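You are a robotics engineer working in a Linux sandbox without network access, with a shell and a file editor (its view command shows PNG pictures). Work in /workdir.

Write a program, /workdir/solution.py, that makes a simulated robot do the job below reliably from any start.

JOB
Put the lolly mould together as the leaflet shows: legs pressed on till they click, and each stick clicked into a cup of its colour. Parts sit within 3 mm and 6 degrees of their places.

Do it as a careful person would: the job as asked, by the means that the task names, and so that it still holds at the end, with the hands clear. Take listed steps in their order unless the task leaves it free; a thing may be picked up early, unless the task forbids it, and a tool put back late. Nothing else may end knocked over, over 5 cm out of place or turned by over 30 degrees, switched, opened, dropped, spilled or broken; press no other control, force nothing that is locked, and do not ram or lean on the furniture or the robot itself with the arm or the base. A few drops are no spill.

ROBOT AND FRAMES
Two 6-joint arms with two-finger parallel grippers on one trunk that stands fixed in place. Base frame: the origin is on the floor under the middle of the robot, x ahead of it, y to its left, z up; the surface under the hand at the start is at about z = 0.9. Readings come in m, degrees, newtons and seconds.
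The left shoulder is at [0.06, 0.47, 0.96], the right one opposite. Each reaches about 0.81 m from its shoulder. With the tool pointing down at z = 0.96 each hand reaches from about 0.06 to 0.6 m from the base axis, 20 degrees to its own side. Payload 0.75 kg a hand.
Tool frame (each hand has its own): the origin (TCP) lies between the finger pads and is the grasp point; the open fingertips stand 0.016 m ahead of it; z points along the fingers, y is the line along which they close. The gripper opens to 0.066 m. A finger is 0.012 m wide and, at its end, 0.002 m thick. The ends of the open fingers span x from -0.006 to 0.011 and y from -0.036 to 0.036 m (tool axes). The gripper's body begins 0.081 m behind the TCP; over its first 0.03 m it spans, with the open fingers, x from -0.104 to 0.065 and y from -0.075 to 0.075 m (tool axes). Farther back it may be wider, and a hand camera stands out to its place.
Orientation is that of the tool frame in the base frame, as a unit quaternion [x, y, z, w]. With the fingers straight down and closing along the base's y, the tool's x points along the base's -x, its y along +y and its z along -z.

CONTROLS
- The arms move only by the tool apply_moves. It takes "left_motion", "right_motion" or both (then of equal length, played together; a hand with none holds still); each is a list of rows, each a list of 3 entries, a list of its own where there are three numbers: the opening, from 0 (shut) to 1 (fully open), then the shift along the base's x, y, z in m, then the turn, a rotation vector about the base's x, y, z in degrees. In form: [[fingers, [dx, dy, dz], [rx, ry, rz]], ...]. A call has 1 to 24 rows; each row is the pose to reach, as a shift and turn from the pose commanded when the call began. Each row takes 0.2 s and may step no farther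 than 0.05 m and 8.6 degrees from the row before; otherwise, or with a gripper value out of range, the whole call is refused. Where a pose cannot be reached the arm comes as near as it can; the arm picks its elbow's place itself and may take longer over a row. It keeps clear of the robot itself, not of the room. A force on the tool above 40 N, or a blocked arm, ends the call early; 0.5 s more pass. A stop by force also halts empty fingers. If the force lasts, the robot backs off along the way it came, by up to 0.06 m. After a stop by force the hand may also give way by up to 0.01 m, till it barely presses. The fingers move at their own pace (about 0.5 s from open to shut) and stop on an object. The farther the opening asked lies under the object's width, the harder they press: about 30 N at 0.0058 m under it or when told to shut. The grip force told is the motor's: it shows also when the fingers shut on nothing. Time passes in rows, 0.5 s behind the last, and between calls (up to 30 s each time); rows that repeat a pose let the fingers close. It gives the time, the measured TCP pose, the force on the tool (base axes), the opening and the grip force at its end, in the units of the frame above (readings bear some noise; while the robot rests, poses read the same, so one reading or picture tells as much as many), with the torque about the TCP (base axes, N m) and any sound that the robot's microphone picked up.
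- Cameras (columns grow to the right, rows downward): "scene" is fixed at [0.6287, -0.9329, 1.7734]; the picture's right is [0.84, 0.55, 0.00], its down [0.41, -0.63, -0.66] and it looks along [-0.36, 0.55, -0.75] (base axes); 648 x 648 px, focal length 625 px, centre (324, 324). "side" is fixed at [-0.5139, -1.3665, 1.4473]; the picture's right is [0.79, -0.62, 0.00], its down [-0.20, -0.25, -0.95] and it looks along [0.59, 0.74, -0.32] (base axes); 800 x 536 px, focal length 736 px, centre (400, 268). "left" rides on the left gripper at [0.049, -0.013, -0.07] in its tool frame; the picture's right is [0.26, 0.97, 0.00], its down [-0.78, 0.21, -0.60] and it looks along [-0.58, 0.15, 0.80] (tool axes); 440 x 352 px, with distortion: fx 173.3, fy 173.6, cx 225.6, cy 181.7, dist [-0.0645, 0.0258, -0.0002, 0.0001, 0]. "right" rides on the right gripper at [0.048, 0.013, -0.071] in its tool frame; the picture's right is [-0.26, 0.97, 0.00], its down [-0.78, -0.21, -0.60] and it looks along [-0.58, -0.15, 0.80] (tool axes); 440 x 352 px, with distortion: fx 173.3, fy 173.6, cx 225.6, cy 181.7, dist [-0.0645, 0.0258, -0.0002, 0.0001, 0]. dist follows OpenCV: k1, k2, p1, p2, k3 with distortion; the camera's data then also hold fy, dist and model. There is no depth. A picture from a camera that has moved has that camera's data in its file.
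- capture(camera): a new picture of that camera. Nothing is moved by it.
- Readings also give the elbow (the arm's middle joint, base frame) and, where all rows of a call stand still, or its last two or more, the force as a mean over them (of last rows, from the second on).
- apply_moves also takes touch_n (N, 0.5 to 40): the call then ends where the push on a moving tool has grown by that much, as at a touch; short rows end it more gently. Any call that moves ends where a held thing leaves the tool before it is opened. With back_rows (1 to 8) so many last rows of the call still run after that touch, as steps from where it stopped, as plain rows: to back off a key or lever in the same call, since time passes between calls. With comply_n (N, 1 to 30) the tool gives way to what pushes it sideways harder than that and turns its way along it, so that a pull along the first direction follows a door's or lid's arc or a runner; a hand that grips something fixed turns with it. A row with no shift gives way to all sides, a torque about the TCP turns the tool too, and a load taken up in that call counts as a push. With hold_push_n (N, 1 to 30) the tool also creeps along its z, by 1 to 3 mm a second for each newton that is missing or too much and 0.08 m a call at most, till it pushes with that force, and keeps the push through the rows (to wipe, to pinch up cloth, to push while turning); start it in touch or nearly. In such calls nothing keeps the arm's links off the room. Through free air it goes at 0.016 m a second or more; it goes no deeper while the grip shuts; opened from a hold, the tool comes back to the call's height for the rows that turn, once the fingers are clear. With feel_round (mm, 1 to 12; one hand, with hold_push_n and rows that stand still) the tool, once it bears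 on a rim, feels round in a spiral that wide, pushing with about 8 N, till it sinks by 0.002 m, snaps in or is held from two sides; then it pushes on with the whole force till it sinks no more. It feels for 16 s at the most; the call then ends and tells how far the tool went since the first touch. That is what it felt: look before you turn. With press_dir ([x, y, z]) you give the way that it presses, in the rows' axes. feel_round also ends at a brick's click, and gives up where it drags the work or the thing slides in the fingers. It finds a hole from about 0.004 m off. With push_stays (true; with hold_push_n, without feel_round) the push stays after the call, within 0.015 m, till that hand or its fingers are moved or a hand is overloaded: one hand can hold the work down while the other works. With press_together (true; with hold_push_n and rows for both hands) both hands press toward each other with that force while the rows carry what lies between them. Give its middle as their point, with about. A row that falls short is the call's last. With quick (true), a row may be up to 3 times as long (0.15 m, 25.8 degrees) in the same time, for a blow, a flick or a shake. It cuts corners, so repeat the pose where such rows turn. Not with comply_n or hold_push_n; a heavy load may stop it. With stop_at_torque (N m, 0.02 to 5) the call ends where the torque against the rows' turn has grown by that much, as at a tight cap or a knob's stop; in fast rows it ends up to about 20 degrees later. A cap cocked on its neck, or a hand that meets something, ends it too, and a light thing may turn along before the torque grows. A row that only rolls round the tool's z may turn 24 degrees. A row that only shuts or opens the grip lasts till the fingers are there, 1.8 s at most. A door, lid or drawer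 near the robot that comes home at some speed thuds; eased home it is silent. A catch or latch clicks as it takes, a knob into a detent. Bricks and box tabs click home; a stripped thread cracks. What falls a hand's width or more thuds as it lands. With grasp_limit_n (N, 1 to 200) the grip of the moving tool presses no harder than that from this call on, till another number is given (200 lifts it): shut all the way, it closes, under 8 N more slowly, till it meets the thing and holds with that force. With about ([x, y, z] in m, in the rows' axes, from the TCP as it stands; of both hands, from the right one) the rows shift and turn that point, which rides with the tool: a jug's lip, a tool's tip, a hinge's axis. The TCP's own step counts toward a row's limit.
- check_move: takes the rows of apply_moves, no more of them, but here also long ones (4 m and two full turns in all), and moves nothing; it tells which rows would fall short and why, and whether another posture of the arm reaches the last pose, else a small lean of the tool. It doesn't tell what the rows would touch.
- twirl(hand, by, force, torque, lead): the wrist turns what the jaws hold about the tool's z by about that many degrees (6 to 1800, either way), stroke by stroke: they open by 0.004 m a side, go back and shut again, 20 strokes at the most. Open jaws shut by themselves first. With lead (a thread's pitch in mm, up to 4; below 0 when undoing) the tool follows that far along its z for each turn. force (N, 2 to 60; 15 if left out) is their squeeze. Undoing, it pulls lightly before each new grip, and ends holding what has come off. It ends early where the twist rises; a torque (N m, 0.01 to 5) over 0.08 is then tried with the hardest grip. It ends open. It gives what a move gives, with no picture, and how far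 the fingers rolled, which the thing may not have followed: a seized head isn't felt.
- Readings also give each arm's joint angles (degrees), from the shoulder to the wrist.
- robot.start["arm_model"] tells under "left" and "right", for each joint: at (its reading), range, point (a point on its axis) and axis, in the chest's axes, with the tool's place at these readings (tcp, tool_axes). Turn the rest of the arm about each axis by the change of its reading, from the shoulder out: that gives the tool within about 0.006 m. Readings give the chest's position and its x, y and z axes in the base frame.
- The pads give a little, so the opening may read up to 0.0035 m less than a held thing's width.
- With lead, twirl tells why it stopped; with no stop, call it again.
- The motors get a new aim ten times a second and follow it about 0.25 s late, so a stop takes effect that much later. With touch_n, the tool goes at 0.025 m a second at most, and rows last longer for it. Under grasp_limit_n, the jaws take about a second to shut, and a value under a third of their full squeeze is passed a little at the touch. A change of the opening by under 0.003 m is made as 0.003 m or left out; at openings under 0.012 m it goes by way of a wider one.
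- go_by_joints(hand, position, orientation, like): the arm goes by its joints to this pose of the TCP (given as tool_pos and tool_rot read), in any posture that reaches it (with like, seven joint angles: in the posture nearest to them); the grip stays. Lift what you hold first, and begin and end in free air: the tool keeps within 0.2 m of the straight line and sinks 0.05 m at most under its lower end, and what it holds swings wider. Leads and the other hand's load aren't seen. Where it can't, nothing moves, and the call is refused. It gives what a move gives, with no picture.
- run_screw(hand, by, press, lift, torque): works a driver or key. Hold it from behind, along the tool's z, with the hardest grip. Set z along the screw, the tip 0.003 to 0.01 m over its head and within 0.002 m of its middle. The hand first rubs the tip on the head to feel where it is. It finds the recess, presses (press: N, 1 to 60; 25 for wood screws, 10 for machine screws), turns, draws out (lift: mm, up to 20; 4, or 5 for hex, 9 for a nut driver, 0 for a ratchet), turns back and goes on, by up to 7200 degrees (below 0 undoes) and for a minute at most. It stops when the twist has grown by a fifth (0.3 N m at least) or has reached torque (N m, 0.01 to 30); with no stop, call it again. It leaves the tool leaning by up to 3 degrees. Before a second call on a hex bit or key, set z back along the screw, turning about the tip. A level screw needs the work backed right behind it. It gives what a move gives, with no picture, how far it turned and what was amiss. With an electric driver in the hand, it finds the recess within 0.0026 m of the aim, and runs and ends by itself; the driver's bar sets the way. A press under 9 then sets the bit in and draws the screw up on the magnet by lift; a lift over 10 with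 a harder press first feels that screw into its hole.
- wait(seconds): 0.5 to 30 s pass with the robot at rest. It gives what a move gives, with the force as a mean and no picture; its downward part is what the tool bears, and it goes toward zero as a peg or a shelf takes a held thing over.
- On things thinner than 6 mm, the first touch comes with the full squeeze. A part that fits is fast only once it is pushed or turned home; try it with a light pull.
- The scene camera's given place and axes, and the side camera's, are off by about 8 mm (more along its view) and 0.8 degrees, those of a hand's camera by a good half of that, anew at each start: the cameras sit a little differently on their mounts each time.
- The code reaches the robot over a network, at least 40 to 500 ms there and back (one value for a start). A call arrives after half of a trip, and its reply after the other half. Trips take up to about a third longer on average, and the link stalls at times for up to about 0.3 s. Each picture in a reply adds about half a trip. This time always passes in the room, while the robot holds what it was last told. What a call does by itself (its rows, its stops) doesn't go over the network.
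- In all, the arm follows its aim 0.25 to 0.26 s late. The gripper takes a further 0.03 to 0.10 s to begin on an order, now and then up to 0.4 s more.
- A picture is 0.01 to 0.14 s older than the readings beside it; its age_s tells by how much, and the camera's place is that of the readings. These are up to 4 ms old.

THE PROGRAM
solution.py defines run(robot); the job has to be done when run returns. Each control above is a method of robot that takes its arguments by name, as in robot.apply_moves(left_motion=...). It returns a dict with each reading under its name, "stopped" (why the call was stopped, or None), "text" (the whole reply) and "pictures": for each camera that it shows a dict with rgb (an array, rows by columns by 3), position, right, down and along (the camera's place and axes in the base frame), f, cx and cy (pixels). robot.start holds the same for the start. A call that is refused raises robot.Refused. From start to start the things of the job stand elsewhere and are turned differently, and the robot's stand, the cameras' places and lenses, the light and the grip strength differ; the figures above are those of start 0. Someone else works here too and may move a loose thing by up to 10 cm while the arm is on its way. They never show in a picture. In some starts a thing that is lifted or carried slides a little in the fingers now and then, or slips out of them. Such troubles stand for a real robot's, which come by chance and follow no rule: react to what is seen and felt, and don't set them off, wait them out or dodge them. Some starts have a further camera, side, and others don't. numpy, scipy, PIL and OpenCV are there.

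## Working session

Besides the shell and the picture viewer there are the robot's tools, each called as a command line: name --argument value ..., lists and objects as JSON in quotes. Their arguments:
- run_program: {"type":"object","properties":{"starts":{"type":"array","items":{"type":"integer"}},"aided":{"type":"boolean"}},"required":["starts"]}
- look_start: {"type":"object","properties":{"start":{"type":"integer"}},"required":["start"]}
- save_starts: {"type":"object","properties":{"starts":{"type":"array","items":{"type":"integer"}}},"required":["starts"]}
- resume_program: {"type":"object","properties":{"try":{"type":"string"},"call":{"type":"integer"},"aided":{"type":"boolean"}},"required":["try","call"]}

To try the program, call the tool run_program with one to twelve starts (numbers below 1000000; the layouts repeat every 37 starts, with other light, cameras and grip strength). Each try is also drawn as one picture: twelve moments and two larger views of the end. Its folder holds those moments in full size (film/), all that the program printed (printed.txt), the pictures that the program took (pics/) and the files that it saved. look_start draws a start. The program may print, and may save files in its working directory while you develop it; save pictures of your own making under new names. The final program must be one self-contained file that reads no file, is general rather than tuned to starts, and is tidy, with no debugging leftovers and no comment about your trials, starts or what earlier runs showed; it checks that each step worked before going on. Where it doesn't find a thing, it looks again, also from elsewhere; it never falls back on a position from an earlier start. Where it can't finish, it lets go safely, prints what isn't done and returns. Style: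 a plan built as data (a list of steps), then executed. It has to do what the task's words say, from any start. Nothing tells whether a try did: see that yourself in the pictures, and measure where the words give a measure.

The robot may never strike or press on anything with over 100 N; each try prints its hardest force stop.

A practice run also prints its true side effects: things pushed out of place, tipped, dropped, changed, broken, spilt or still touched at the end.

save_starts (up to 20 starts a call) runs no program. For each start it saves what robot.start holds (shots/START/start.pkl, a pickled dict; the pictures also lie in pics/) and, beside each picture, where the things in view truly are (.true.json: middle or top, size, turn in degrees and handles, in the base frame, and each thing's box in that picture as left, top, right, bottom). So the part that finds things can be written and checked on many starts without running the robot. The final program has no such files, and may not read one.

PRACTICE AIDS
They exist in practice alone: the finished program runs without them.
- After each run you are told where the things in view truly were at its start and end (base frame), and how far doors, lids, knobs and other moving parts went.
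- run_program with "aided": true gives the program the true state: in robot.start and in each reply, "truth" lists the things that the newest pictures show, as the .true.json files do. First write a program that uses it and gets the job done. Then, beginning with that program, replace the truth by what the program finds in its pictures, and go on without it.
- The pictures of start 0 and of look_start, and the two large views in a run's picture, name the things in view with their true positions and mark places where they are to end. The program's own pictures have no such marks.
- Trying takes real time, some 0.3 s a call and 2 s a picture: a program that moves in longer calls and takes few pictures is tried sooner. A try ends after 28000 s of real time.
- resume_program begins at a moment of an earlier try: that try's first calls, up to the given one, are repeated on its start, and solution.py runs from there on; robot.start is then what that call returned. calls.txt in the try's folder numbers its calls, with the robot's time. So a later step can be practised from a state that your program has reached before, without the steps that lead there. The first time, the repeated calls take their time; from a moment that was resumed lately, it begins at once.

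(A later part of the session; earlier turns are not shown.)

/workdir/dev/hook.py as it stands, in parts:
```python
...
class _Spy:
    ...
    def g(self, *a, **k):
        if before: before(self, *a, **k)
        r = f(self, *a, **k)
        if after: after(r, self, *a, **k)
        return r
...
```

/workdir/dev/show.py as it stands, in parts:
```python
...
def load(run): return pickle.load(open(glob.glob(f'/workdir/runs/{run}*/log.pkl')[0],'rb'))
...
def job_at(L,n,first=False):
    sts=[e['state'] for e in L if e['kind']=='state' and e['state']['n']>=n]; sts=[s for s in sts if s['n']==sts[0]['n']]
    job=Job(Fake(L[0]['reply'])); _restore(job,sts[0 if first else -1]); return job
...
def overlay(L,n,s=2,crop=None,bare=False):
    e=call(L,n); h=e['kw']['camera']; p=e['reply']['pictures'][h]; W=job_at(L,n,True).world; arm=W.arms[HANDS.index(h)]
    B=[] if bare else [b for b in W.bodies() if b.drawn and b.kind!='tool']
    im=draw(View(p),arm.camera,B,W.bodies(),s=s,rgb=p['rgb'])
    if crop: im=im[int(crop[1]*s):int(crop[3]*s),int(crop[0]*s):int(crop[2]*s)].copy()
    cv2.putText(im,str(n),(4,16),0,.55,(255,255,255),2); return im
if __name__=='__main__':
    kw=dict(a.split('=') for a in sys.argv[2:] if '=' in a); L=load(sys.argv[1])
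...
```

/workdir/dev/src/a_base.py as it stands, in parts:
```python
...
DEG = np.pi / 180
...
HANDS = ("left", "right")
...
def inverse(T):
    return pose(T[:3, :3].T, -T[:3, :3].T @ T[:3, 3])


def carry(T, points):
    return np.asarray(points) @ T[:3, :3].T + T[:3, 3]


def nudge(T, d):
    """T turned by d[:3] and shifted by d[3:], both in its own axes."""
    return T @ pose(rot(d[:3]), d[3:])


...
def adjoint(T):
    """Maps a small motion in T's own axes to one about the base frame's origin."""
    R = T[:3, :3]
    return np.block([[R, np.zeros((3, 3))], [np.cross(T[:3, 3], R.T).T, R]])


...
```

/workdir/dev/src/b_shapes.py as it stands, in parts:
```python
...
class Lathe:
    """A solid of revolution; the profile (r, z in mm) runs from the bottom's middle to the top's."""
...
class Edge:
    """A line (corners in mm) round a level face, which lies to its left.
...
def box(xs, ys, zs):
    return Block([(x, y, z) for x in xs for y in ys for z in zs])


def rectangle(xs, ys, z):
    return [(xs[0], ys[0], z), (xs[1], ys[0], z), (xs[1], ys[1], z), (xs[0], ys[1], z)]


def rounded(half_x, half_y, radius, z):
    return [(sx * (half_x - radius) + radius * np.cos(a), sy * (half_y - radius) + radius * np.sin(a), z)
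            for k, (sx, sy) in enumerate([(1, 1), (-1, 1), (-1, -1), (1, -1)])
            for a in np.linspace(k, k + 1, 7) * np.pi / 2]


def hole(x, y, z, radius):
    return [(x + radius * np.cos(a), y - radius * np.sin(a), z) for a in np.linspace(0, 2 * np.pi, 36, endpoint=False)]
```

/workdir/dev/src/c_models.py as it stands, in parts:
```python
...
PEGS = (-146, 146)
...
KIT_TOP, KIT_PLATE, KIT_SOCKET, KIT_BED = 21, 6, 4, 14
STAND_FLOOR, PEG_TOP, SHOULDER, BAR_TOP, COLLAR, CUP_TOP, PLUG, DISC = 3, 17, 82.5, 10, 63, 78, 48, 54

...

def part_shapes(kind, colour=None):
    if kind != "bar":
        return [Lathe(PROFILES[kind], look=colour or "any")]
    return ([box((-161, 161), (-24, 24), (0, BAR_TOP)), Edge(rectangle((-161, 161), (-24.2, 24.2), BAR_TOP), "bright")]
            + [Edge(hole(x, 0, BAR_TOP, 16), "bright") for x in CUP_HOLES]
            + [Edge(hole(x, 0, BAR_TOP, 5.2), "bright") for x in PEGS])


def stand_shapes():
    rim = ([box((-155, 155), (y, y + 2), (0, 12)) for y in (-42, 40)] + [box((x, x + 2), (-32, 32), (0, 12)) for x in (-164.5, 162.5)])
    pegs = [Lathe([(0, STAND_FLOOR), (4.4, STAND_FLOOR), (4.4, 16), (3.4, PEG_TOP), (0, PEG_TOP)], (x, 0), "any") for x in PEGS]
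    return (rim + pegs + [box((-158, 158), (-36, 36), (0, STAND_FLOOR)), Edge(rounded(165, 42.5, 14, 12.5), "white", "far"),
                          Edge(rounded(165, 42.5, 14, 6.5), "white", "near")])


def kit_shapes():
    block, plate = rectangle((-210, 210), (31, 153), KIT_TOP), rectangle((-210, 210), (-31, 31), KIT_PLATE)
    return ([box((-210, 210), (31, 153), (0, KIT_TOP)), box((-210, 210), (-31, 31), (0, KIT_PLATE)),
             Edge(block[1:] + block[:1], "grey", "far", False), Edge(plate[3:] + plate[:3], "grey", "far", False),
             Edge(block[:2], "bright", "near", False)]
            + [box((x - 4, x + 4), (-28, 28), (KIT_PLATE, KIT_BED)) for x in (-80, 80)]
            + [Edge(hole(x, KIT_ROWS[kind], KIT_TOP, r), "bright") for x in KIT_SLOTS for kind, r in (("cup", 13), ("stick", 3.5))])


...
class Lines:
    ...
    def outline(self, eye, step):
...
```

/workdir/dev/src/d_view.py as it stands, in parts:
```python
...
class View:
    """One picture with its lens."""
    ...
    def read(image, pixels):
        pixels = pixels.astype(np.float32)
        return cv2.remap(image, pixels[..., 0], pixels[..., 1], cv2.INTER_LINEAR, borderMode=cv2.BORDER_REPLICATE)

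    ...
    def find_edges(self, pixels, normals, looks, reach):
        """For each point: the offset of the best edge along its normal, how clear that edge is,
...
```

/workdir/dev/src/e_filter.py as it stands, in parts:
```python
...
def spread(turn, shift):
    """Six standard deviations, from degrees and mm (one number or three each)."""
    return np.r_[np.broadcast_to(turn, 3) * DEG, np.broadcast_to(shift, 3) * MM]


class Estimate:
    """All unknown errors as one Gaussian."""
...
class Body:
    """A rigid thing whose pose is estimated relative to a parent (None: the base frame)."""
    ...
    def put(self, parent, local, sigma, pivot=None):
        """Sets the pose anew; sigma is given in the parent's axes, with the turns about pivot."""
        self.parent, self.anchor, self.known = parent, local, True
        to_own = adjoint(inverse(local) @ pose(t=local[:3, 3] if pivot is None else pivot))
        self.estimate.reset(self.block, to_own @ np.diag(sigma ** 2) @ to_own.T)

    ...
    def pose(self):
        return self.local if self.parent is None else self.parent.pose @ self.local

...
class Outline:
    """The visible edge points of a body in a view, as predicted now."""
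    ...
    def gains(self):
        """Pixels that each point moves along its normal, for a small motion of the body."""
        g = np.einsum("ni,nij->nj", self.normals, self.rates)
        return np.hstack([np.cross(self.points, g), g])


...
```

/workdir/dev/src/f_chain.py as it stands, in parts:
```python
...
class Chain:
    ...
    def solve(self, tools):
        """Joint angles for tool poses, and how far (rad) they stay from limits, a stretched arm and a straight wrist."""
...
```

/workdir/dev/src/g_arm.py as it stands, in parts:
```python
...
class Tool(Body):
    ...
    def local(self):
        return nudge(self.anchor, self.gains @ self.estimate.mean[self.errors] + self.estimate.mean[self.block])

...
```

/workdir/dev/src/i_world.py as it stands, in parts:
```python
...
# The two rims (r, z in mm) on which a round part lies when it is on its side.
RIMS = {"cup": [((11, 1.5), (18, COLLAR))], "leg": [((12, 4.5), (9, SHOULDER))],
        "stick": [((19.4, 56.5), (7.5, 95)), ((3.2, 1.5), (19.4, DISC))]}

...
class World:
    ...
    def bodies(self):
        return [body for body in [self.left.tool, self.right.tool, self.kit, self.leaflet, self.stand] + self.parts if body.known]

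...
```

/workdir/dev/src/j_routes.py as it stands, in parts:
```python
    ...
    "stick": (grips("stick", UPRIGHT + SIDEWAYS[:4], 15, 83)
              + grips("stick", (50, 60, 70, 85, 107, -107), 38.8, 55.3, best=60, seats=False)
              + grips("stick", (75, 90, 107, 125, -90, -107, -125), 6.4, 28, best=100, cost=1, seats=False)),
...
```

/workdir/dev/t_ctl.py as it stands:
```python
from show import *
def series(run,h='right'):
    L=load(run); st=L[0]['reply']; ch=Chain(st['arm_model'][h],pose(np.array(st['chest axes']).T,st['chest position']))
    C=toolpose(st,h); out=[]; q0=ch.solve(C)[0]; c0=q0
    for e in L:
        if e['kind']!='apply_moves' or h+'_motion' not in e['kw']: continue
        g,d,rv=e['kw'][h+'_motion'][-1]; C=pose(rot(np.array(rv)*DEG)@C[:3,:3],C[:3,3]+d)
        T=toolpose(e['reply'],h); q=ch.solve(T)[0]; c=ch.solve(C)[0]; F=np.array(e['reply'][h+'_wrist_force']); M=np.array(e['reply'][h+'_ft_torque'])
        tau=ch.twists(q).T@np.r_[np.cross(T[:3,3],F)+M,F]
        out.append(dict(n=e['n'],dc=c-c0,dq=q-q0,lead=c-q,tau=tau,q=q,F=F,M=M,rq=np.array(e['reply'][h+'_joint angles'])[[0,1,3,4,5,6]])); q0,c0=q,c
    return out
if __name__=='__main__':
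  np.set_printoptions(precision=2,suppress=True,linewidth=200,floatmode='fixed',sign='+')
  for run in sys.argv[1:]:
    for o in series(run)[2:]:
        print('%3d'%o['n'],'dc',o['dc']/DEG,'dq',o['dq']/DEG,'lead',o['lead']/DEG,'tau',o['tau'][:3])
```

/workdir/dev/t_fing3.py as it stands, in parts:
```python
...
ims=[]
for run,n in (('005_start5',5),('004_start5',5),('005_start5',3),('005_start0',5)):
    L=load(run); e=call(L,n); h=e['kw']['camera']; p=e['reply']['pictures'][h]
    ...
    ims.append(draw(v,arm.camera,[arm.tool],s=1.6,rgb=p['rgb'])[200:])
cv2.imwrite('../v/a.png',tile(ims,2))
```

View /workdir/v/a.png

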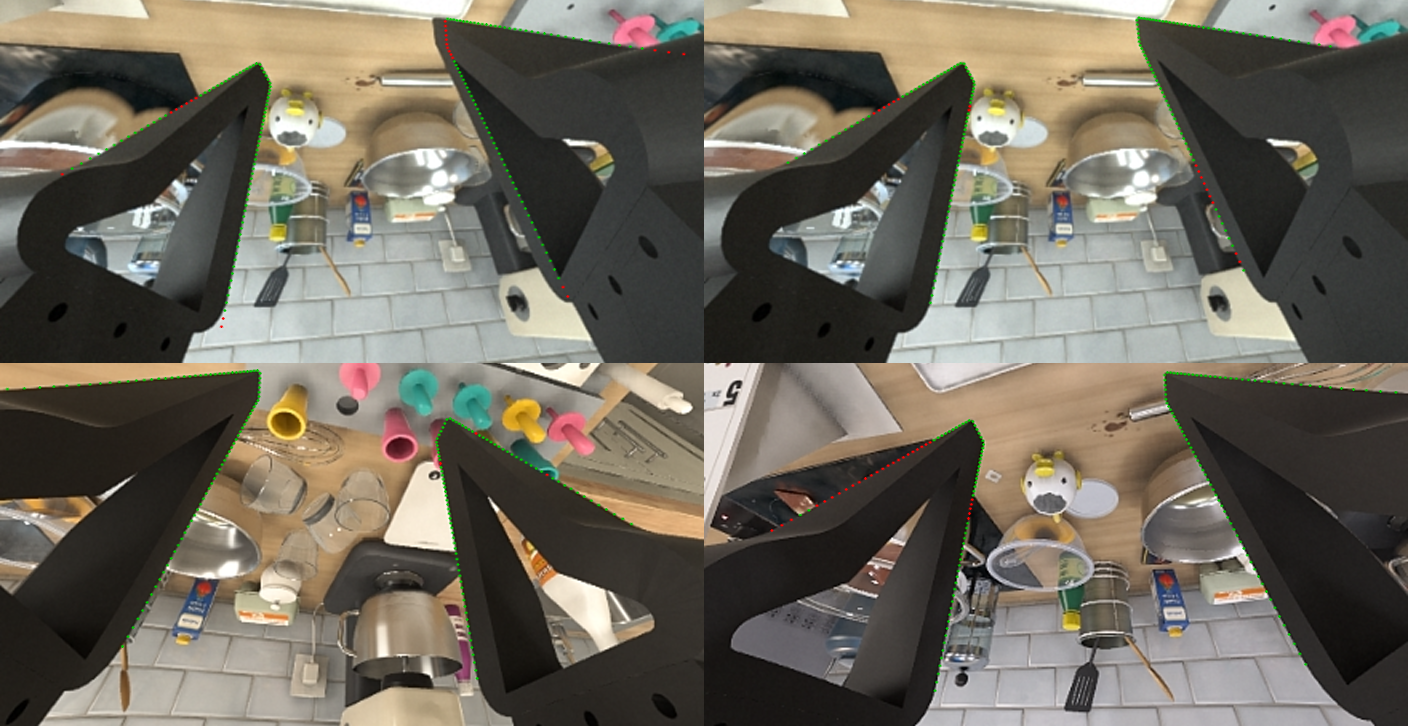

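```bash
cd /workdir; awk '/SEAT yellow cup at -66/{f=1} f' runs/005_start0/trace.txt | grep -v -E "glide|astray" | sed 's/err \[[^]]*\] \[[^]]*\]//' | cut -c1-150 | head -44; echo; awk '/FETCH pink stick/{f=1} f' runs/005_start0/trace.txt | sed 's/err \[[^]]*\] \[[^]]*\]//' | cut -c1-150 | head -44
```

```text
 150   326 SEAT yellow cup at -66 mm
 152   330    watch r bar 0.86/167/2.0 kit 0.94/156/1.4 stand 1.00/13/0.4 cup 0.57/102/1.9!   held [-0.  -0.2  0. ] [-0.3 -0.   1.3]
 154   334    watch r bar 0.77/230/1.6 kit 0.99/76/0.8 stand 0.80/30/2.6 cup 0.63/69/1.7   held [-0.2  1.7  0.1] [1.6 0.1 4.9]
 157   339    watch r bar 0.57/239/4.1! kit 1.00/63/1.2 stand 0.97/32/1.2 cup 0.63/65/1.2   held [-0.4  1.9  0.2] [1.4 0.1 5.3]
 158   342    grip r gap 50.1 F [0.7 1.5 1.6]
 160   344    watch r bar 0.97/223/4.9 kit 0.81/122/4.9 stand 0.70/30/0.8 cup 0.68/60/1.2  
 160   344 FETCH teal cup at -22 mm real 805
 160   344  take right teal cup lean 42 w 36 [427.6  88.6 903.5]
 162   350    watch r kit 0.92/123/1.3 cup 0.89/71/2.8  
 164   355    grip r gap 36.7 F [-4.8 -5.6  0.1]
 165   357 SEAT teal cup at -22 mm
 167   363    watch r kit 0.95/175/0.4 bar 0.90/154/8.2! stand 0.00/9/0.0! cup 0.68/121/0.7   held [-0.3 -2.1  0.3] [ 0.3 -0.1 -1.6]
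 170   368    watch r bar 0.63/263/5.3! kit 1.00/81/0.3 stand 0.94/34/1.9 cup 0.68/87/1.1   held [-0.3 -2.   0.3] [ 0.2 -0.2 -1.4]
 173   374    watch r bar 0.43/289/5.5! kit 1.00/52/0.6 stand 0.91/43/1.9 cup 0.49/90/0.3!   held [-0.3 -2.   0.3] [ 0.2 -0.2 -1.4]
 174   378    grip r gap 49.8 F [-3.7 -1.6 -1.6]
 176   380    watch r bar 0.95/237/5.6 kit 0.78/121/4.6 stand 0.88/42/1.1 cup 0.79/57/0.9  
 176   380 FETCH pink cup at 22 mm real 912
 176   380  take left pink cup lean 22 w 36 [423.  208.3 903.8]
 178   385    watch l kit 0.80/76/1.1 cup 0.72/61/2.0  
 181   392    grip l gap 36.4 F [-2.   1.7 -0.5]
 182   394  set down [429.6  28.3 903.2]
 185   401    watch l kit 1.00/89/0.9 stand 0.60/43/2.4! cup 0.94/99/1.1   held [ 0.8 -0.8 -0.3] [ 1.7  0.1 -3.7]
 190   411    grip l gap 50.4 F [ 1.1 -1.6  3.7]
 191   413  take right pink cup lean 32 w 36 [429.6  28.3 903.2]
 194   422    watch r kit 0.95/75/0.9 cup 0.93/68/1.6  
 196   425    watch r kit 0.93/75/0.7 cup 0.85/69/1.1  
 198   427    watch r kit 0.98/86/0.6 cup 0.92/67/1.2  
 201   434    grip r gap 36.4 F [-4.1 -6.1  0.1]
 202   436 SEAT pink cup at 22 mm
 204   441    watch r bar 0.86/191/3.0 kit 0.98/101/1.5 stand 0.79/33/0.9 cup 0.73/105/1.3   held [ 1.5 -3.6 -0.9] [ 1.7  0.6 -2.2]
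 206   445    watch r bar 0.72/216/2.2! stand 1.00/53/4.1 kit 1.00/28/4.0 cup 0.72/66/1.1   held [ 1.5 -3.6 -0.9] [ 1.8  0.7 -2. ]
 209   450    watch r bar 0.57/171/4.4! stand 1.00/61/1.7 kit 1.00/12/2.4 cup 0.74/65/0.8   held [ 1.4 -3.5 -0.9] [ 1.8  0.6 -2. ]
 210   453    grip r gap 50.4 F [-0.1 -1.   2. ]
 212   456    watch r bar 0.89/193/4.0 stand 0.75/56/2.2 kit 1.00/42/1.3 cup 0.93/58/1.1  
 212   456 FETCH yellow cup at 66 mm real 1086
 212   456  take left yellow cup lean 22 w 36 [420.7 268.5 903.8]
 214   461    watch l kit 0.92/65/0.9 cup 0.59/61/2.5!  
 216   464    watch l kit 0.92/73/0.6 cup 0.64/60/0.9  
 218   469    grip l gap 36.4 F [-1.6  1.6  2.9]
 219   471  set down [429.9  28.5 903. ]
 221   475    watch l kit 0.99/98/0.7 stand 0.84/43/2.5 cup 0.60/89/1.7!   held [0.  0.3 0. ] [-1.5  0.   1. ]
 226   485    grip l gap 50.4 F [-3.4  2.7  0. ]
 227   487  take right yellow cup lean 32 w 36 [429.9  28.5 903. ]
 230   497    watch r kit 0.94/86/1.7 cup 0.83/66/2.2  

 284   606 FETCH pink stick at -110 mm real 1473
 284   606  take right pink stick lean 32 w 15 [367.7  86.5 902.9]
 287   615    watch r kit 0.98/289/1.3 stick 0.96/68/1.3  
 288   618    glide r miss [-0.6 -2.7  7. ] [ 0.5 -0.7  0.3] F [-5.7 -9.3 -1.8]
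 289   619    glide r miss [ 0.2 -0.4 -0.7] [ 0.1 -0.2 -0.2] F [ -5.5 -10.9  -1.9]
 290   621    grip r gap 13.7 F [ -5.7 -10.9  -0.2]
 291   623    glide r miss [-0.3 -0.2 -0.4] [ 0.1  0.1 -0. ] F [ -5.8 -10.5  -3.4]
 291   623 SEAT pink stick at -110 mm
 293   627    watch r kit 0.99/238/0.8 bar 0.91/57/3.8 stick 0.93/97/1.2 cup 0.97/31/1.1   held [ 0.3  1.2 -0.2] [-0.4  0.3 -2.8]
 293   627    astray 2.1 [-1.9 -0.6 73.1]
 294   632    glide r miss [-0.9 -1.2 -2.4] [-0.1  0.3 -0. ] F [2.2 4.6 2.7]
 295   632    watch r kit 0.99/199/1.4 bar 0.66/76/2.3! stand 1.00/13/0.4 stick 0.76/68/0.2 cup 0.68/31/1.7   held [ 0.3  1.2 -0.2] [-0.4  0.3 -2.8]
 295   632    astray 2.1 [-1.6 -1.3 10.2]
 296   635    glide r miss [0.1 0.4 1.1] [ 0.1 -0.2 -0.1] F [-3.5 -1.4 -2.6]
 296   635    astray 0.7 [ 0.4  0.5 13.1]
 297   636    glide r miss [-0.2 -0.6  0.5] [ 0.1 -0.2 -0.3] F [3.8 2.3 5.7]
 298   636    watch r kit 1.00/188/1.6 bar 0.67/84/3.1! stand 1.00/12/0.4 stick 0.80/68/0.4 cup 0.59/34/2.2!   held [ 0.2  1.2 -0.2] [-0.5  0.2 -2.7]
 299   640    REPLY None ['heard: snap']
 299   640    press (25,) F [ 5.2  7.  20.4] pos [ 373.2 -139.7 1048. ]
 300   640    watch r kit 1.00/173/1.2 bar 0.69/86/2.1! stand 1.00/15/0.3 stick 0.72/68/0.6 cup 0.63/31/2.6   held [ 0.3  1.1 -0.2] [-0.5  0.3 -2.8]
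 301   643    press (0,) F [0.7 0.9 0.1] pos [ 372.7 -139.9 1048.1]
 302   645    grip r gap 28.6 F [4.  4.7 1.5]
 303   648    glide r miss [-0.8 -0.3  1.8] [ 0.2 -0.3 -0. ] F [-0.7  0.7 -3.1]
 304   648    watch r kit 0.99/187/0.9 bar 0.88/84/2.9 stand 1.00/15/1.1 cup 0.54/26/1.4! stick 0.95/58/1.8  
 304   648 FETCH yellow stick at -66 mm real 1591
 304   648  take right yellow stick lean 66 w 15 [ 265.4 -261.8  934. ]
 306   655    watch r stand 0.90/72/3.1 bar 0.55/11/3.1! stick 0.85/122/6.5!  
 307   658    glide r miss [-0.3 -0.5 -0.4] [ 0.1  0.  -0.2] F [ 0.6 -0.9  1.7]
 308   658    watch r stand 0.93/72/1.7 stick 0.88/114/1.3  
 309   661    glide r miss [-1.8  4.1  4.5] [ 0.7 -0.5  0.2] F [2.1 9.7 5.6]
 310   662    glide r miss [-1.8  3.8  4.4] [ 0.7 -0.6  0.4] F [ 0.3 10.8 14.5]
 311   664    glide r miss [-1.9  3.8  4.3] [ 0.7 -0.4  0.5] F [-0.9 12.7 19.3]
 312   666    glide r miss [-1.8  3.7  4.2] [ 0.7 -0.4  0.5] F [-1.4 14.1 24.4]
 313   667    REPLY stopped in row 1 (right hand): the force on the tool passed its limit at 40 N (the readings are from after the stop); the commande
 313   667 Traceback (most recent call last):
  File "solution.py", line 1669, in run
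    (_EXPERIMENT or _real_run)(spy)
    ~~~~~~~~~~~~~~~~~~~~~~~~~~^^^^^
  File "solution.py", line 1587, in run
    job.fetch(step)
    ~~~~~~~~~^^^^^^
  File "solution.py", line 1630, in g
    r = f(self, *a, **k)
  File "solution.py", line 1552, in fetch
```

```bash
cd /workdir/dev; python3 show.py 005_start0 129 134 185 204 s=2.6 crop=120,0,330,250 c=4; python3 -c "
import cv2; a=cv2.imread('/workdir/v/a.png'); cv2.imwrite('/workdir/v/a.png',cv2.resize(a,None,fx=.8,fy=.8,interpolation=cv2.INTER_AREA))"; sed -n 1,60p ba.py | cut -c1-220
```

```text
from lib import *
import sys
P=dict(
 cup_r0=9.,cup_r1=10.5,cup_r2=15.,cup_zc=62.,cup_rc=18.,cup_rt=18.,cup_h=78.,cup_y=121.,cup_p=60.,
 st_rb=3.,st_zp=50.,st_rp0=12.,st_rp=14.,st_zd=55.,st_rd=19.5,st_zd2=58.,st_rh=7.,st_rh2=7.,st_zh=92.,st_rt=4.5,st_y=61.,st_p=60.,
 lg_rf=12.,lg_zf=3.,lg_zb=10.,lg_rb=8.5,lg_rb2=8.5,lg_zs=82.,lg_rp=4.,lg_zp=96.5,lg_rt=2.8,lg_x=191.,lg_y=-3.,
 b_rh=16.,b_rs=5.3,b_px=146.,b_p=44.,b_w=24.,
 k_bx=206.,k_y0=31.,k_y1=151.,k_z=24.,k_px=200.,k_py=-32.,k_pz=6.,k_rc=12.5,k_rs=3.7,
 s_w=42.5,s_r=10.,s_z=9.,s_z0=.5,s_px=146.,s_pr=4.5,s_pz=3.,s_ph=17.)
if os.path.exists('../v/P.json'): P.update(json.load(open('../v/P.json')))
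def shapes(kind,colour,p):
    g=type('g',(),p)
    if kind=='cup': return [Lathe([(0,0),(g.cup_r0,0),(g.cup_r1,1.5),(g.cup_r2,g.cup_zc),(g.cup_rc,g.cup_zc),(g.cup_rt,g.cup_h),(0,g.cup_h)],look=colour)]
    if kind=='stick': return [Lathe([(0,0),(2,0),(g.st_rb,1.5),(g.st_rb,g.st_zp),(g.st_rp0,g.st_zp),(g.st_rp,g.st_zp+2),(g.st_rp,g.st_zd),(g.st_rd,g.st_zd),(g.st_rd,g.st_zd2),(g.st_rh,g.st_zd2),(g.st_rh2,g.st_zh),(g.st_r
    if kind=='leg': return [Lathe([(0,0),(g.lg_rf,0),(g.lg_rf,g.lg_zf),(g.lg_rb,g.lg_zb),(g.lg_rb2,g.lg_zs),(g.lg_rp,g.lg_zs),(g.lg_rp,g.lg_zp),(g.lg_rt,98),(0,98)],look='any')]
    if kind=='bar': return [box((-161,161),(-g.b_w,g.b_w),(0,10)),Edge(rectangle((-161,161),(-g.b_w,g.b_w),10),'bright')]+[Edge(hole((i-2.5)*g.b_p,0,10,g.b_rh),'bright') for i in range(6)]+[Edge(hole(x*g.b_px,0,10,g.b_rs
    if kind=='stand': return [box((-162,162),(-40,40),(0,g.s_pz)),Edge(rounded(165,g.s_w,g.s_r,g.s_z),'white','far'),Edge(rounded(165,g.s_w,g.s_r,g.s_z0),'white','near')]+[Lathe([(0,g.s_pz),(g.s_pr,g.s_pz),(g.s_pr,g.s_ph
    if kind=='kit': return [box((-g.k_bx,g.k_bx),(g.k_y0,g.k_y1),(0,g.k_z)),box((-g.k_px,g.k_px),(g.k_py,g.k_y0),(0,g.k_pz)),
        Edge([(g.k_bx,g.k_y0,g.k_z),(g.k_bx,g.k_y1,g.k_z),(-g.k_bx,g.k_y1,g.k_z),(-g.k_bx,g.k_y0,g.k_z)],'grey','far',False),
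        Edge([(-g.k_px,g.k_y0,g.k_pz),(-g.k_px,g.k_py,g.k_pz),(g.k_px,g.k_py,g.k_pz),(g.k_px,g.k_y0,g.k_pz)],'grey','far',False),
        Edge([(-g.k_bx,g.k_y0,g.k_z),(g.k_bx,g.k_y0,g.k_z)],'bright','near',False)]+[Edge(hole((i-2.5)*g.cup_p,g.cup_y,g.k_z,g.k_rc),'bright') for i in range(6)]+[Edge(hole((i-2.5)*g.st_p,g.st_y,g.k_z,g.k_rs),'bright') f
def place(kind,T,own,p):
    if not own: return T
    x=T[0,3]/MM
    if kind=='cup': return at(round(x/60-.5)*p['cup_p']*MM+p['cup_p']*MM/2,p['cup_y']*MM,.004)
    if kind=='stick': return at(round(x/60-.5)*p['st_p']*MM+p['st_p']*MM/2,p['st_y']*MM,.004)
    if kind=='leg': return at(np.sign(x)*p['lg_x']*MM,p['lg_y']*MM,.006)
    if kind=='bar': return at(0,0,.014)
    return np.eye(4)
PRE={'cup':['cup_'],'stick':['st_'],'leg':['lg_'],'bar':['b_'],'stand':['s_'],'kit':['k_','cup_y','cup_p','st_y','st_p']}
_cache={}
def cshapes(kind,colour,p):
    key=(kind,colour,tuple(v for k,v in p.items() if any(k.startswith(a) for a in PRE[kind])))
    if key not in _cache: _cache[key]=shapes(kind,colour,p)
    return _cache[key]
def scene(it):
    E=Estimate(); B=[]
    for kind,colour,T,own in it['bodies']:
        b=Body(E,kind,cshapes(kind,colour,P),colour); b.put(None,place(kind,T,own,P),spread(0,0)); b.own=own; b.T=T; B.append(b)
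    cam=Body(E,'camera'); cam.put(None,it['cam'],spread(0,0))
    tool=Body(E,'tool',hand_shapes(it['gap'])); tool.put(cam,it['tool'],spread(0,0))
    return B,cam,tool
def run(items,reach,tol,free=None):
    names=[k for k in P if free is None or any(k.startswith(f) for f in free)]; n=len(names)
    H=np.eye(n)/1.5**2; g=np.zeros(n); back=[]; stats={}
    for it in items:
        v=it.setdefault('view',None) or View(it['picture']); it['view']=v
        B,cam,tool=scene(it); A=[];r=[];w=[]
        for b in B:
            if not b.own: continue
            o=Outline(v,cam,b,B+[tool])
            if o.count<5: continue
            off,clear,amid=v.find_edges(o.pixels,o.normals,o.looks,reach)
            eye=carry(inverse(b.pose),cam.pose[:3,3]); step=max(np.linalg.norm(eye),.09)*3/v.focal[0]
            gn=o.gains(); J=np.zeros((o.count,n+9)); J[:,n:n+6]=gn*np.r_[[1]*3,[1]*3]
            J[:,n+6]=np.isin(o.looks,COLOURS); J[:,n+7]=o.looks=='bright'; J[:,n+8]=o.looks=='white'
            base=len(np.vstack([s.outline(eye,step) for s in b.drawn]))
            for j,k in enumerate(names):
                if not any(k.startswith(a) for a in PRE[b.kind]): continue
                p=dict(P); p[k]+=1e-3
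```

View /workdir/v/a.png

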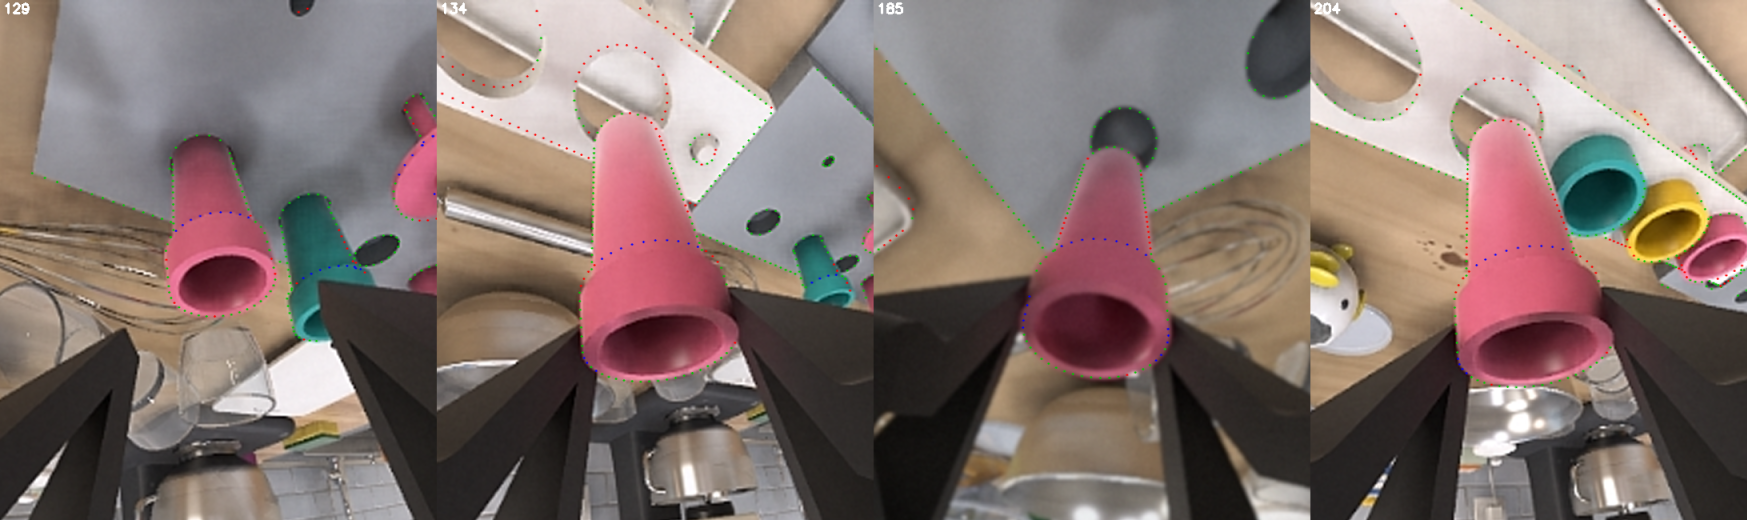

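```bash
cd /workdir/dev; cat > ba2.py <<'E'
"refines one shape from many logged views; each view has its own free pose"
from show import *
SPEC={
 'cup':(dict(r0=10.,r1=11.,z1=1.5,r2=15.2,z2=61.,rc=18.,zc=64.,rt=18.),
   lambda g,c:[Lathe([(0,0),(g.r0,0),(g.r1,g.z1),(g.r2,g.z2),(g.rc,g.zc),(g.rt,78),(0,78)],look=c)]),
 'stick':(dict(r0=2.,rb=3.2,rb2=3.2,zp=48.,rp0=13.,rp=14.,zd=54.,zd2=56.5,rh=7.5,rh2=7.4,zh=92.,rt=5.4),
   lambda g,c:[Lathe([(0,0),(g.r0,0),(g.rb,1.5),(g.rb2,g.zp),(g.rp0,g.zp),(g.rp,g.zp+2),(g.rp,g.zd),(19.4,g.zd),(19.4,g.zd2),(g.rh,g.zd2),(g.rh2,g.zh),(g.rt,95),(0,95)],look=c)]),
 'leg':(dict(rf=12.,zf=4.5,rb=9.,zb=14.,rb2=9.,zs=82.5,rp=4.8,zp=95.,rt=3.6),
   lambda g,c:[Lathe([(0,0),(g.rf,0),(g.rf,g.zf),(g.rb,g.zb),(g.rb2,g.zs),(g.rp,g.zs),(g.rp,g.zp),(g.rt,98),(0,98)],look='any')]),
 'bar':(dict(w=24.2,l=161.,rh=16.,p=44.,px=146.,rs=5.2),
   lambda g,c:[box((-161,161),(-24,24),(0,10)),Edge(rectangle((-g.l,g.l),(-g.w,g.w),10),'bright')]+[Edge(hole((i-2.5)*g.p,0,10,g.rh),'bright') for i in range(6)]+[Edge(hole(x*g.px,0,10,g.rs),'bright') for x in(-1,1)]),
}
def mk(kind,P,c): return SPEC[kind][1](type('g',(),P),c)
def collect(kind,runs,limit=0.17):
    items=[]
    for run,nmax in runs:
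        L=load(run)
        for e in L:
            if e['kind']!='capture' or e['n']>nmax: continue
            try: W=job_at(L,e['n'],True).world
            except IndexError: continue
            arm=W.arms[HANDS.index(e['kw']['camera'])]; v=None
            for b in W.parts:
                if b.known and b.kind==kind and np.linalg.norm(carry(b.pose,b.middle)-arm.camera.pose[:3,3])<limit:
                    v=v or View(e['reply']['pictures'][arm.hand])
                    if Outline(v,arm.camera,b,W.bodies()).count>55: items.append(dict(v=v,cam=arm.camera.pose,T=b.pose,c=b.colour,others=[(o,o.pose) for o in W.bodies() if o is not b],tag=(run,e['n'])))
    return items
def refine(kind,items,fixed=()):
    P=dict(SPEC[kind][0]); names=[k for k in P if k not in fixed]; n=len(names)
    for reach,tol in ((3,1.5),(2.5,1),(2,.7),(2,.6),(2,.5),(2,.5)):
        H=np.eye(n)/2.**2; g=np.zeros(n); back=[]; sc=[]; bias=[]
        for it in items:
            E=Estimate(); b=Body(E,kind,mk(kind,P,it['c']),it['c']); b.put(None,it['T'],spread(0,0)); cam=Body(E,'camera'); cam.put(None,it['cam'],spread(0,0))
            o=Outline(it['v'],cam,b,[x for x,_ in it['others']])
            if o.count<30: continue
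            off,clear,amid=it['v'].find_edges(o.pixels,o.normals,o.looks,reach)
            eye=carry(inverse(b.pose),cam.pose[:3,3]); step=max(np.linalg.norm(eye),.09)*3/it['v'].focal[0]
            base=np.vstack([s.outline(eye,step) for s in b.drawn]); gn=o.gains(); J=np.zeros((o.count,n+7)); J[:,n:n+6]=gn@adjoint(b.pose); J[:,-1]=1
            for j,k in enumerate(names):
                p=dict(P); p[k]+=1e-3; r=np.vstack([s.outline(eye,step) for s in mk(kind,p,it['c']) if s.look])
                if len(r)==len(base): J[:,j]=(((r-base)[o.index,:3]@b.pose[:3,:3].T)*gn[:,3:]).sum(1)/1e-3
            w=clear/(1+(off/tol)**2)**2/.4**2; score=((clear>.25)&(abs(off)<1)).sum()/max(1,(~amid).sum()); sc.append(score)
            if score<.5 and reach<3: continue
            A=J.T@(J*w[:,None]); a=J.T@(w*off); D=A[n:,n:]+np.diag(1/np.r_[spread(1.5,1.5),.2]**2); Di=np.linalg.inv(D)
            H+=A[:n,:n]-A[:n,n:]@Di@A[n:,:n]; g+=a[:n]-A[:n,n:]@Di@a[n:]; back.append((it,Di,A[n:,:n],a[n:]))
        d=np.linalg.solve(H,g)
        for k,x in zip(names,d): P[k]+=x
        for it,Di,B,a in back: x=Di@(a-B@d); it['T']=nudge(it['T'],x[:6]); bias.append(x[6])
    print(kind,len(items),'score med %.2f p10 %.2f bias %.2f'%(np.median(sc),np.percentile(sc,10),np.mean(bias)),' '.join('%s=%.1f(%.1f)'%(k,P[k],s) for k,s in zip(names,np.sqrt(np.diag(np.linalg.inv(H))))))
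    return P
if __name__=='__main__':
    for kind in sys.argv[1:]:
        items=collect(kind,[('005_start0',400),('005_start5',487 if kind!='bar' else 100),('004_start5',50)],.3 if kind=='bar' else .17)
        items=items[::max(1,len(items)//70)]
        refine(kind,items,{'cup':('rt',),'bar':('p',)}.get(kind,()))
E
(python3 ba2.py cup leg & python3 ba2.py stick bar; wait) 2>&1 | tail
```

```text
cup 108 score med 0.83 p10 0.37 bias 0.00 r0=6.9(0.5) r1=10.1(0.0) z1=3.6(0.2) r2=14.7(0.0) z2=59.8(0.1) rc=17.8(0.0) zc=64.6(0.1)
leg 44 score med 0.87 p10 0.71 bias -0.00 rf=12.0(0.0) zf=4.8(0.3) rb=9.2(0.0) zb=15.6(0.2) rb2=9.1(0.0) zs=82.5(0.1) rp=5.1(0.0) zp=95.4(0.2) rt=3.9(0.1)
stick 108 score med 0.93 p10 0.00 bias -0.01 r0=3.0(0.1) rb=3.3(0.0) rb2=3.4(0.0) zp=46.3(0.1) rp0=13.1(0.1) rp=14.1(0.0) zd=52.3(0.1) zd2=55.2(0.1) rh=7.1(0.0) rh2=7.5(0.0) zh=91.8(0.1) rt=5.3(0.1)
bar 54 score med 0.89 p10 0.18 bias 0.10 w=24.0(0.0) l=161.0(0.1) rh=16.6(0.0) px=146.0(0.1) rs=5.7(0.0)
```

```bash
cd /workdir/dev; python3 - <<'E'
p='src/c_models.py'; s=open(p).read()
a=s.index('STAND_FLOOR, PEG_TOP'); b=s.index('def part_shapes')
s=s[:a]+'''STAND_FLOOR, PEG_TOP, SHOULDER, BAR_TOP, COLLAR, CUP_TOP, PLUG, DISC = 3, 17, 82.5, 10, 63, 78, 46.3, 52.4

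PROFILES = {
    "cup": [(0, 0), (7, 0), (10.1, 3.6), (14.7, 59.8), (17.8, 64.6), (18, CUP_TOP), (0, CUP_TOP)],
    "stick": [(0, 0), (2.8, 0), (3.3, 1.5), (3.4, PLUG), (13.1, PLUG), (14.1, PLUG + 2), (14.1, DISC), (19.4, DISC), (19.4, 55.2),
              (7.1, 55.2), (7.5, 91.8), (5.3, 95), (0, 95)],
    "leg": [(0, 0), (12, 0), (12, 4.8), (9.2, 15.6), (9.1, SHOULDER), (5.1, SHOULDER), (5.1, 95.4), (3.9, 98), (0, 98)],
}


'''+s[b:]
s=s.replace("(-24.2, 24.2)","(-24, 24)").replace("hole(x, 0, BAR_TOP, 16)","hole(x, 0, BAR_TOP, 16.5)").replace("BAR_TOP, 5.2)","BAR_TOP, 5.6)")
open(p,'w').write(s)
p='src/j_routes.py'; s=open(p).read(); s=s.replace("38.8, 55.3","38.8, 53.8"); open(p,'w').write(s)
p='src/i_world.py'; s=open(p).read(); s=s.replace("((11, 1.5), (18, COLLAR))","((10.1, 3.6), (17.8, 64.6))").replace("((19.4, 56.5), (7.5, 95))","((19.4, 55.2), (7.5, 91.8))").replace("((3.2, 1.5), (19.4, DISC))","((3.3, 1.5), (19.4, DISC))").replace("((12, 4.5), (9, SHOULDER))","((12, 4.8), (9.1, SHOULDER))"); open(p,'w').write(s)
E
python3 show.py 005_start0 43 79 31 60 s=3 crop=110,0,330,150 c=2
```

```text
(no output)
```

View /workdir/v/a.png

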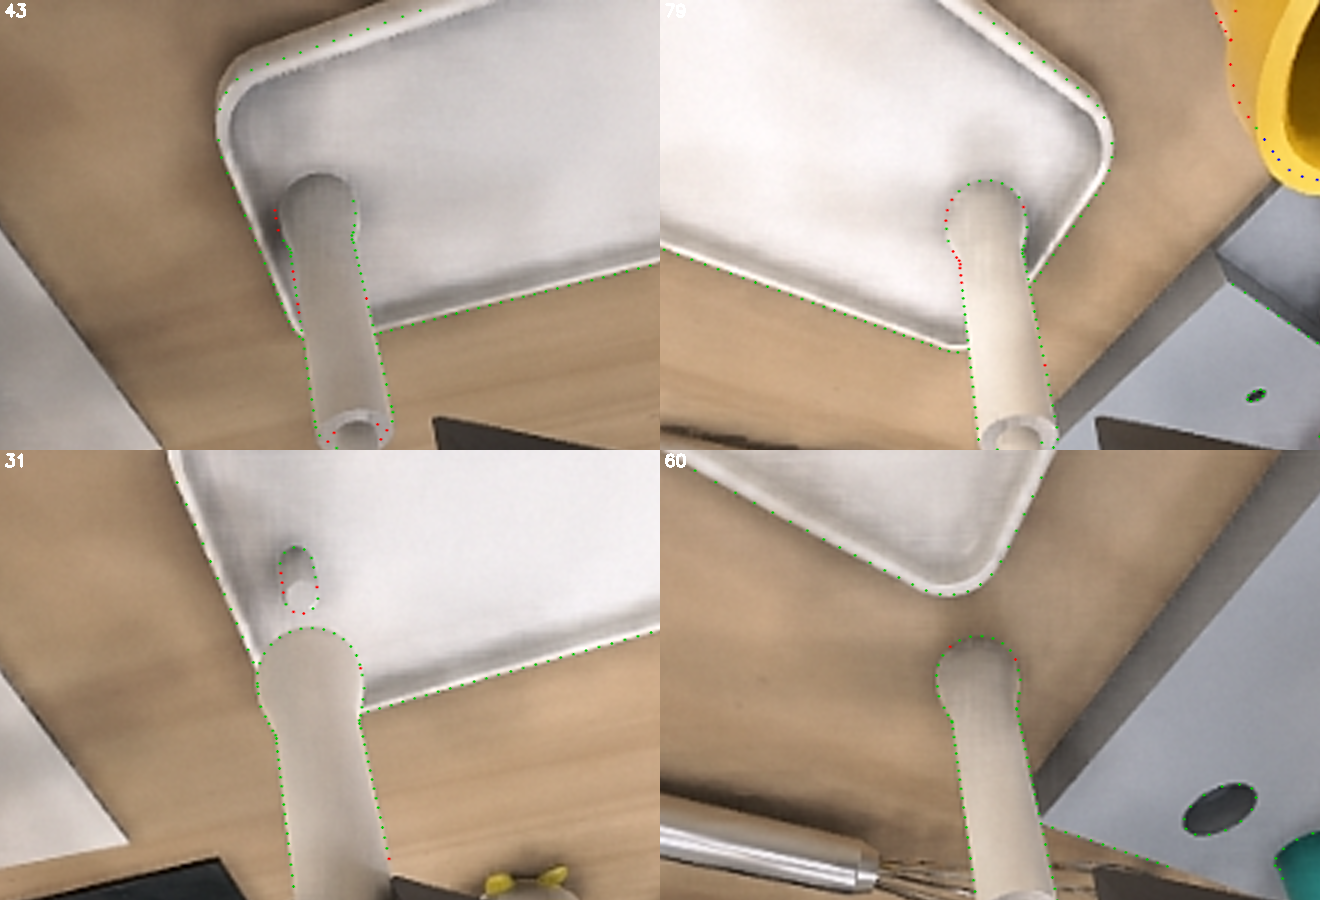

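```bash
cd /workdir/dev; cat > ba3.py <<'E'
from ba2 import *
import ba2
def stand(g,c):
    S=[box((-158,158),(-36,36),(0,3)),Edge(rounded(g.l,g.w,g.r,g.zf),'white','far'),Edge(rounded(g.l,g.w,g.r,g.zn),'white','near')]
    for x in (-146,146):
        if x in c: S.append(Lathe([(r,z+3) for r,z in PROFILES['leg']],(np.sign(x)*g.px,0),'any'))
        else: S.append(Lathe([(0,3),(g.pr,3),(g.pr,g.ph-1),(g.pr-1,g.ph),(0,g.ph)],(np.sign(x)*g.px,0),'any'))
    return S
SPEC['stand']=(dict(l=165.,w=42.5,r=14.,zf=12.,zn=12.,px=146.,pr=4.4,ph=17.),stand)
items=[]
for run,nmax in (('005_start0',98),('005_start5',58),('004_start5',50),('004_start0',50)):
    L=load(run)
    for e in L:
        if e['kind']!='capture' or e['n']>nmax: continue
        W=job_at(L,e['n'],True).world; arm=W.arms[HANDS.index(e['kw']['camera'])]
        if not W.stand.known: continue
        legs=[p for p in W.parts if p.kind=='leg' and p.known and p.parent is W.stand]
        v=View(e['reply']['pictures'][arm.hand])
        if Outline(v,arm.camera,W.stand,W.bodies()).count>50:
            items.append(dict(v=v,cam=arm.camera.pose,T=W.stand.pose,c=[round(p.local[0,3]/.146)*146 for p in legs],others=[(o,0) for o in W.bodies() if o is not W.stand and o not in legs],tag=(run,e['n'])))
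T0=[it['T'] for it in items]
for fixed in (('l','w'),('l','w','px'),('px',)):
    for it,T in zip(items,T0): it['T']=T
    refine('stand',items,fixed)
E
python3 ba3.py
```

```text
stand 46 score med 0.97 p10 0.92 bias 0.02 r=13.9(0.1) zf=12.8(0.1) zn=13.3(0.3) px=146.1(0.1) pr=4.7(0.1) ph=15.5(0.3)
stand 46 score med 0.98 p10 0.91 bias 0.02 r=14.0(0.1) zf=12.6(0.1) zn=13.4(0.3) pr=4.8(0.1) ph=15.5(0.3)
stand 46 score med 0.98 p10 0.92 bias 0.02 l=164.9(0.1) w=42.5(0.1) r=14.0(0.2) zf=12.7(0.2) zn=13.4(0.3) pr=4.7(0.1) ph=15.5(0.3)
```

```bash
cd /workdir/dev; python3 - <<'E'
p='src/c_models.py'; s=open(p).read()
a=s.index('def stand_shapes'); b=s.index('def kit_shapes')
s=s[:a]+'''def stand_shapes():
    rim = [box((-155, 155), (y, y + 2), (0, 12.5)) for y in (-42, 40)] + [box((x, x + 2), (-32, 32), (0, 12.5)) for x in (-164.5, 162.5)]
    pegs = [Lathe([(0, STAND_FLOOR), (4.7, STAND_FLOOR), (4.7, 14.6), (3.6, 15.8), (0, PEG_TOP)], (x, 0), "any") for x in PEGS]
    return rim + pegs + [box((-158, 158), (-36, 36), (0, STAND_FLOOR)), Edge(rounded(165, 42.5, 14, 12.9), "white")]


'''+s[b:]
open(p,'w').write(s)
E
cat > t_ctl2.py <<'E'
from t_ctl import *
from PIL import Image
S=series('005_start5'); im=np.full((1000,1500,3),255,np.uint8)
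for j in range(6):
    y0=85+j*165; cv2.line(im,(0,y0),(1500,y0),(0,0,0),1); cv2.putText(im,'j%d'%j,(2,y0-60),0,.6,(0,0,0),1)
    for k,o in enumerate(S):
        x=20+k*7; c=(200,0,0) if o['dq'][j]>.3*DEG else (0,0,220) if o['dq'][j]<-.3*DEG else (150,150,150)
        cv2.circle(im,(x,int(y0-o['lead'][j]/DEG*25)),4 if abs(o['dq']).max()>12*DEG else 2,c,-1)
        if k: cv2.line(im,(x-7,int(y0-S[k-1]['q'][j]/DEG*.6+S[0]['q'][j]/DEG*.6)),(x,int(y0-o['q'][j]/DEG*.6+S[0]['q'][j]/DEG*.6)),(0,180,0),1)
cv2.imwrite('../v/a.png',im)
print(np.abs(np.array([o['q']/DEG-o['rq'] for o in S])).max(0))
E
python3 t_ctl2.py
```

```text
[0.143 0.133 0.237 0.351 0.235 0.347]
```

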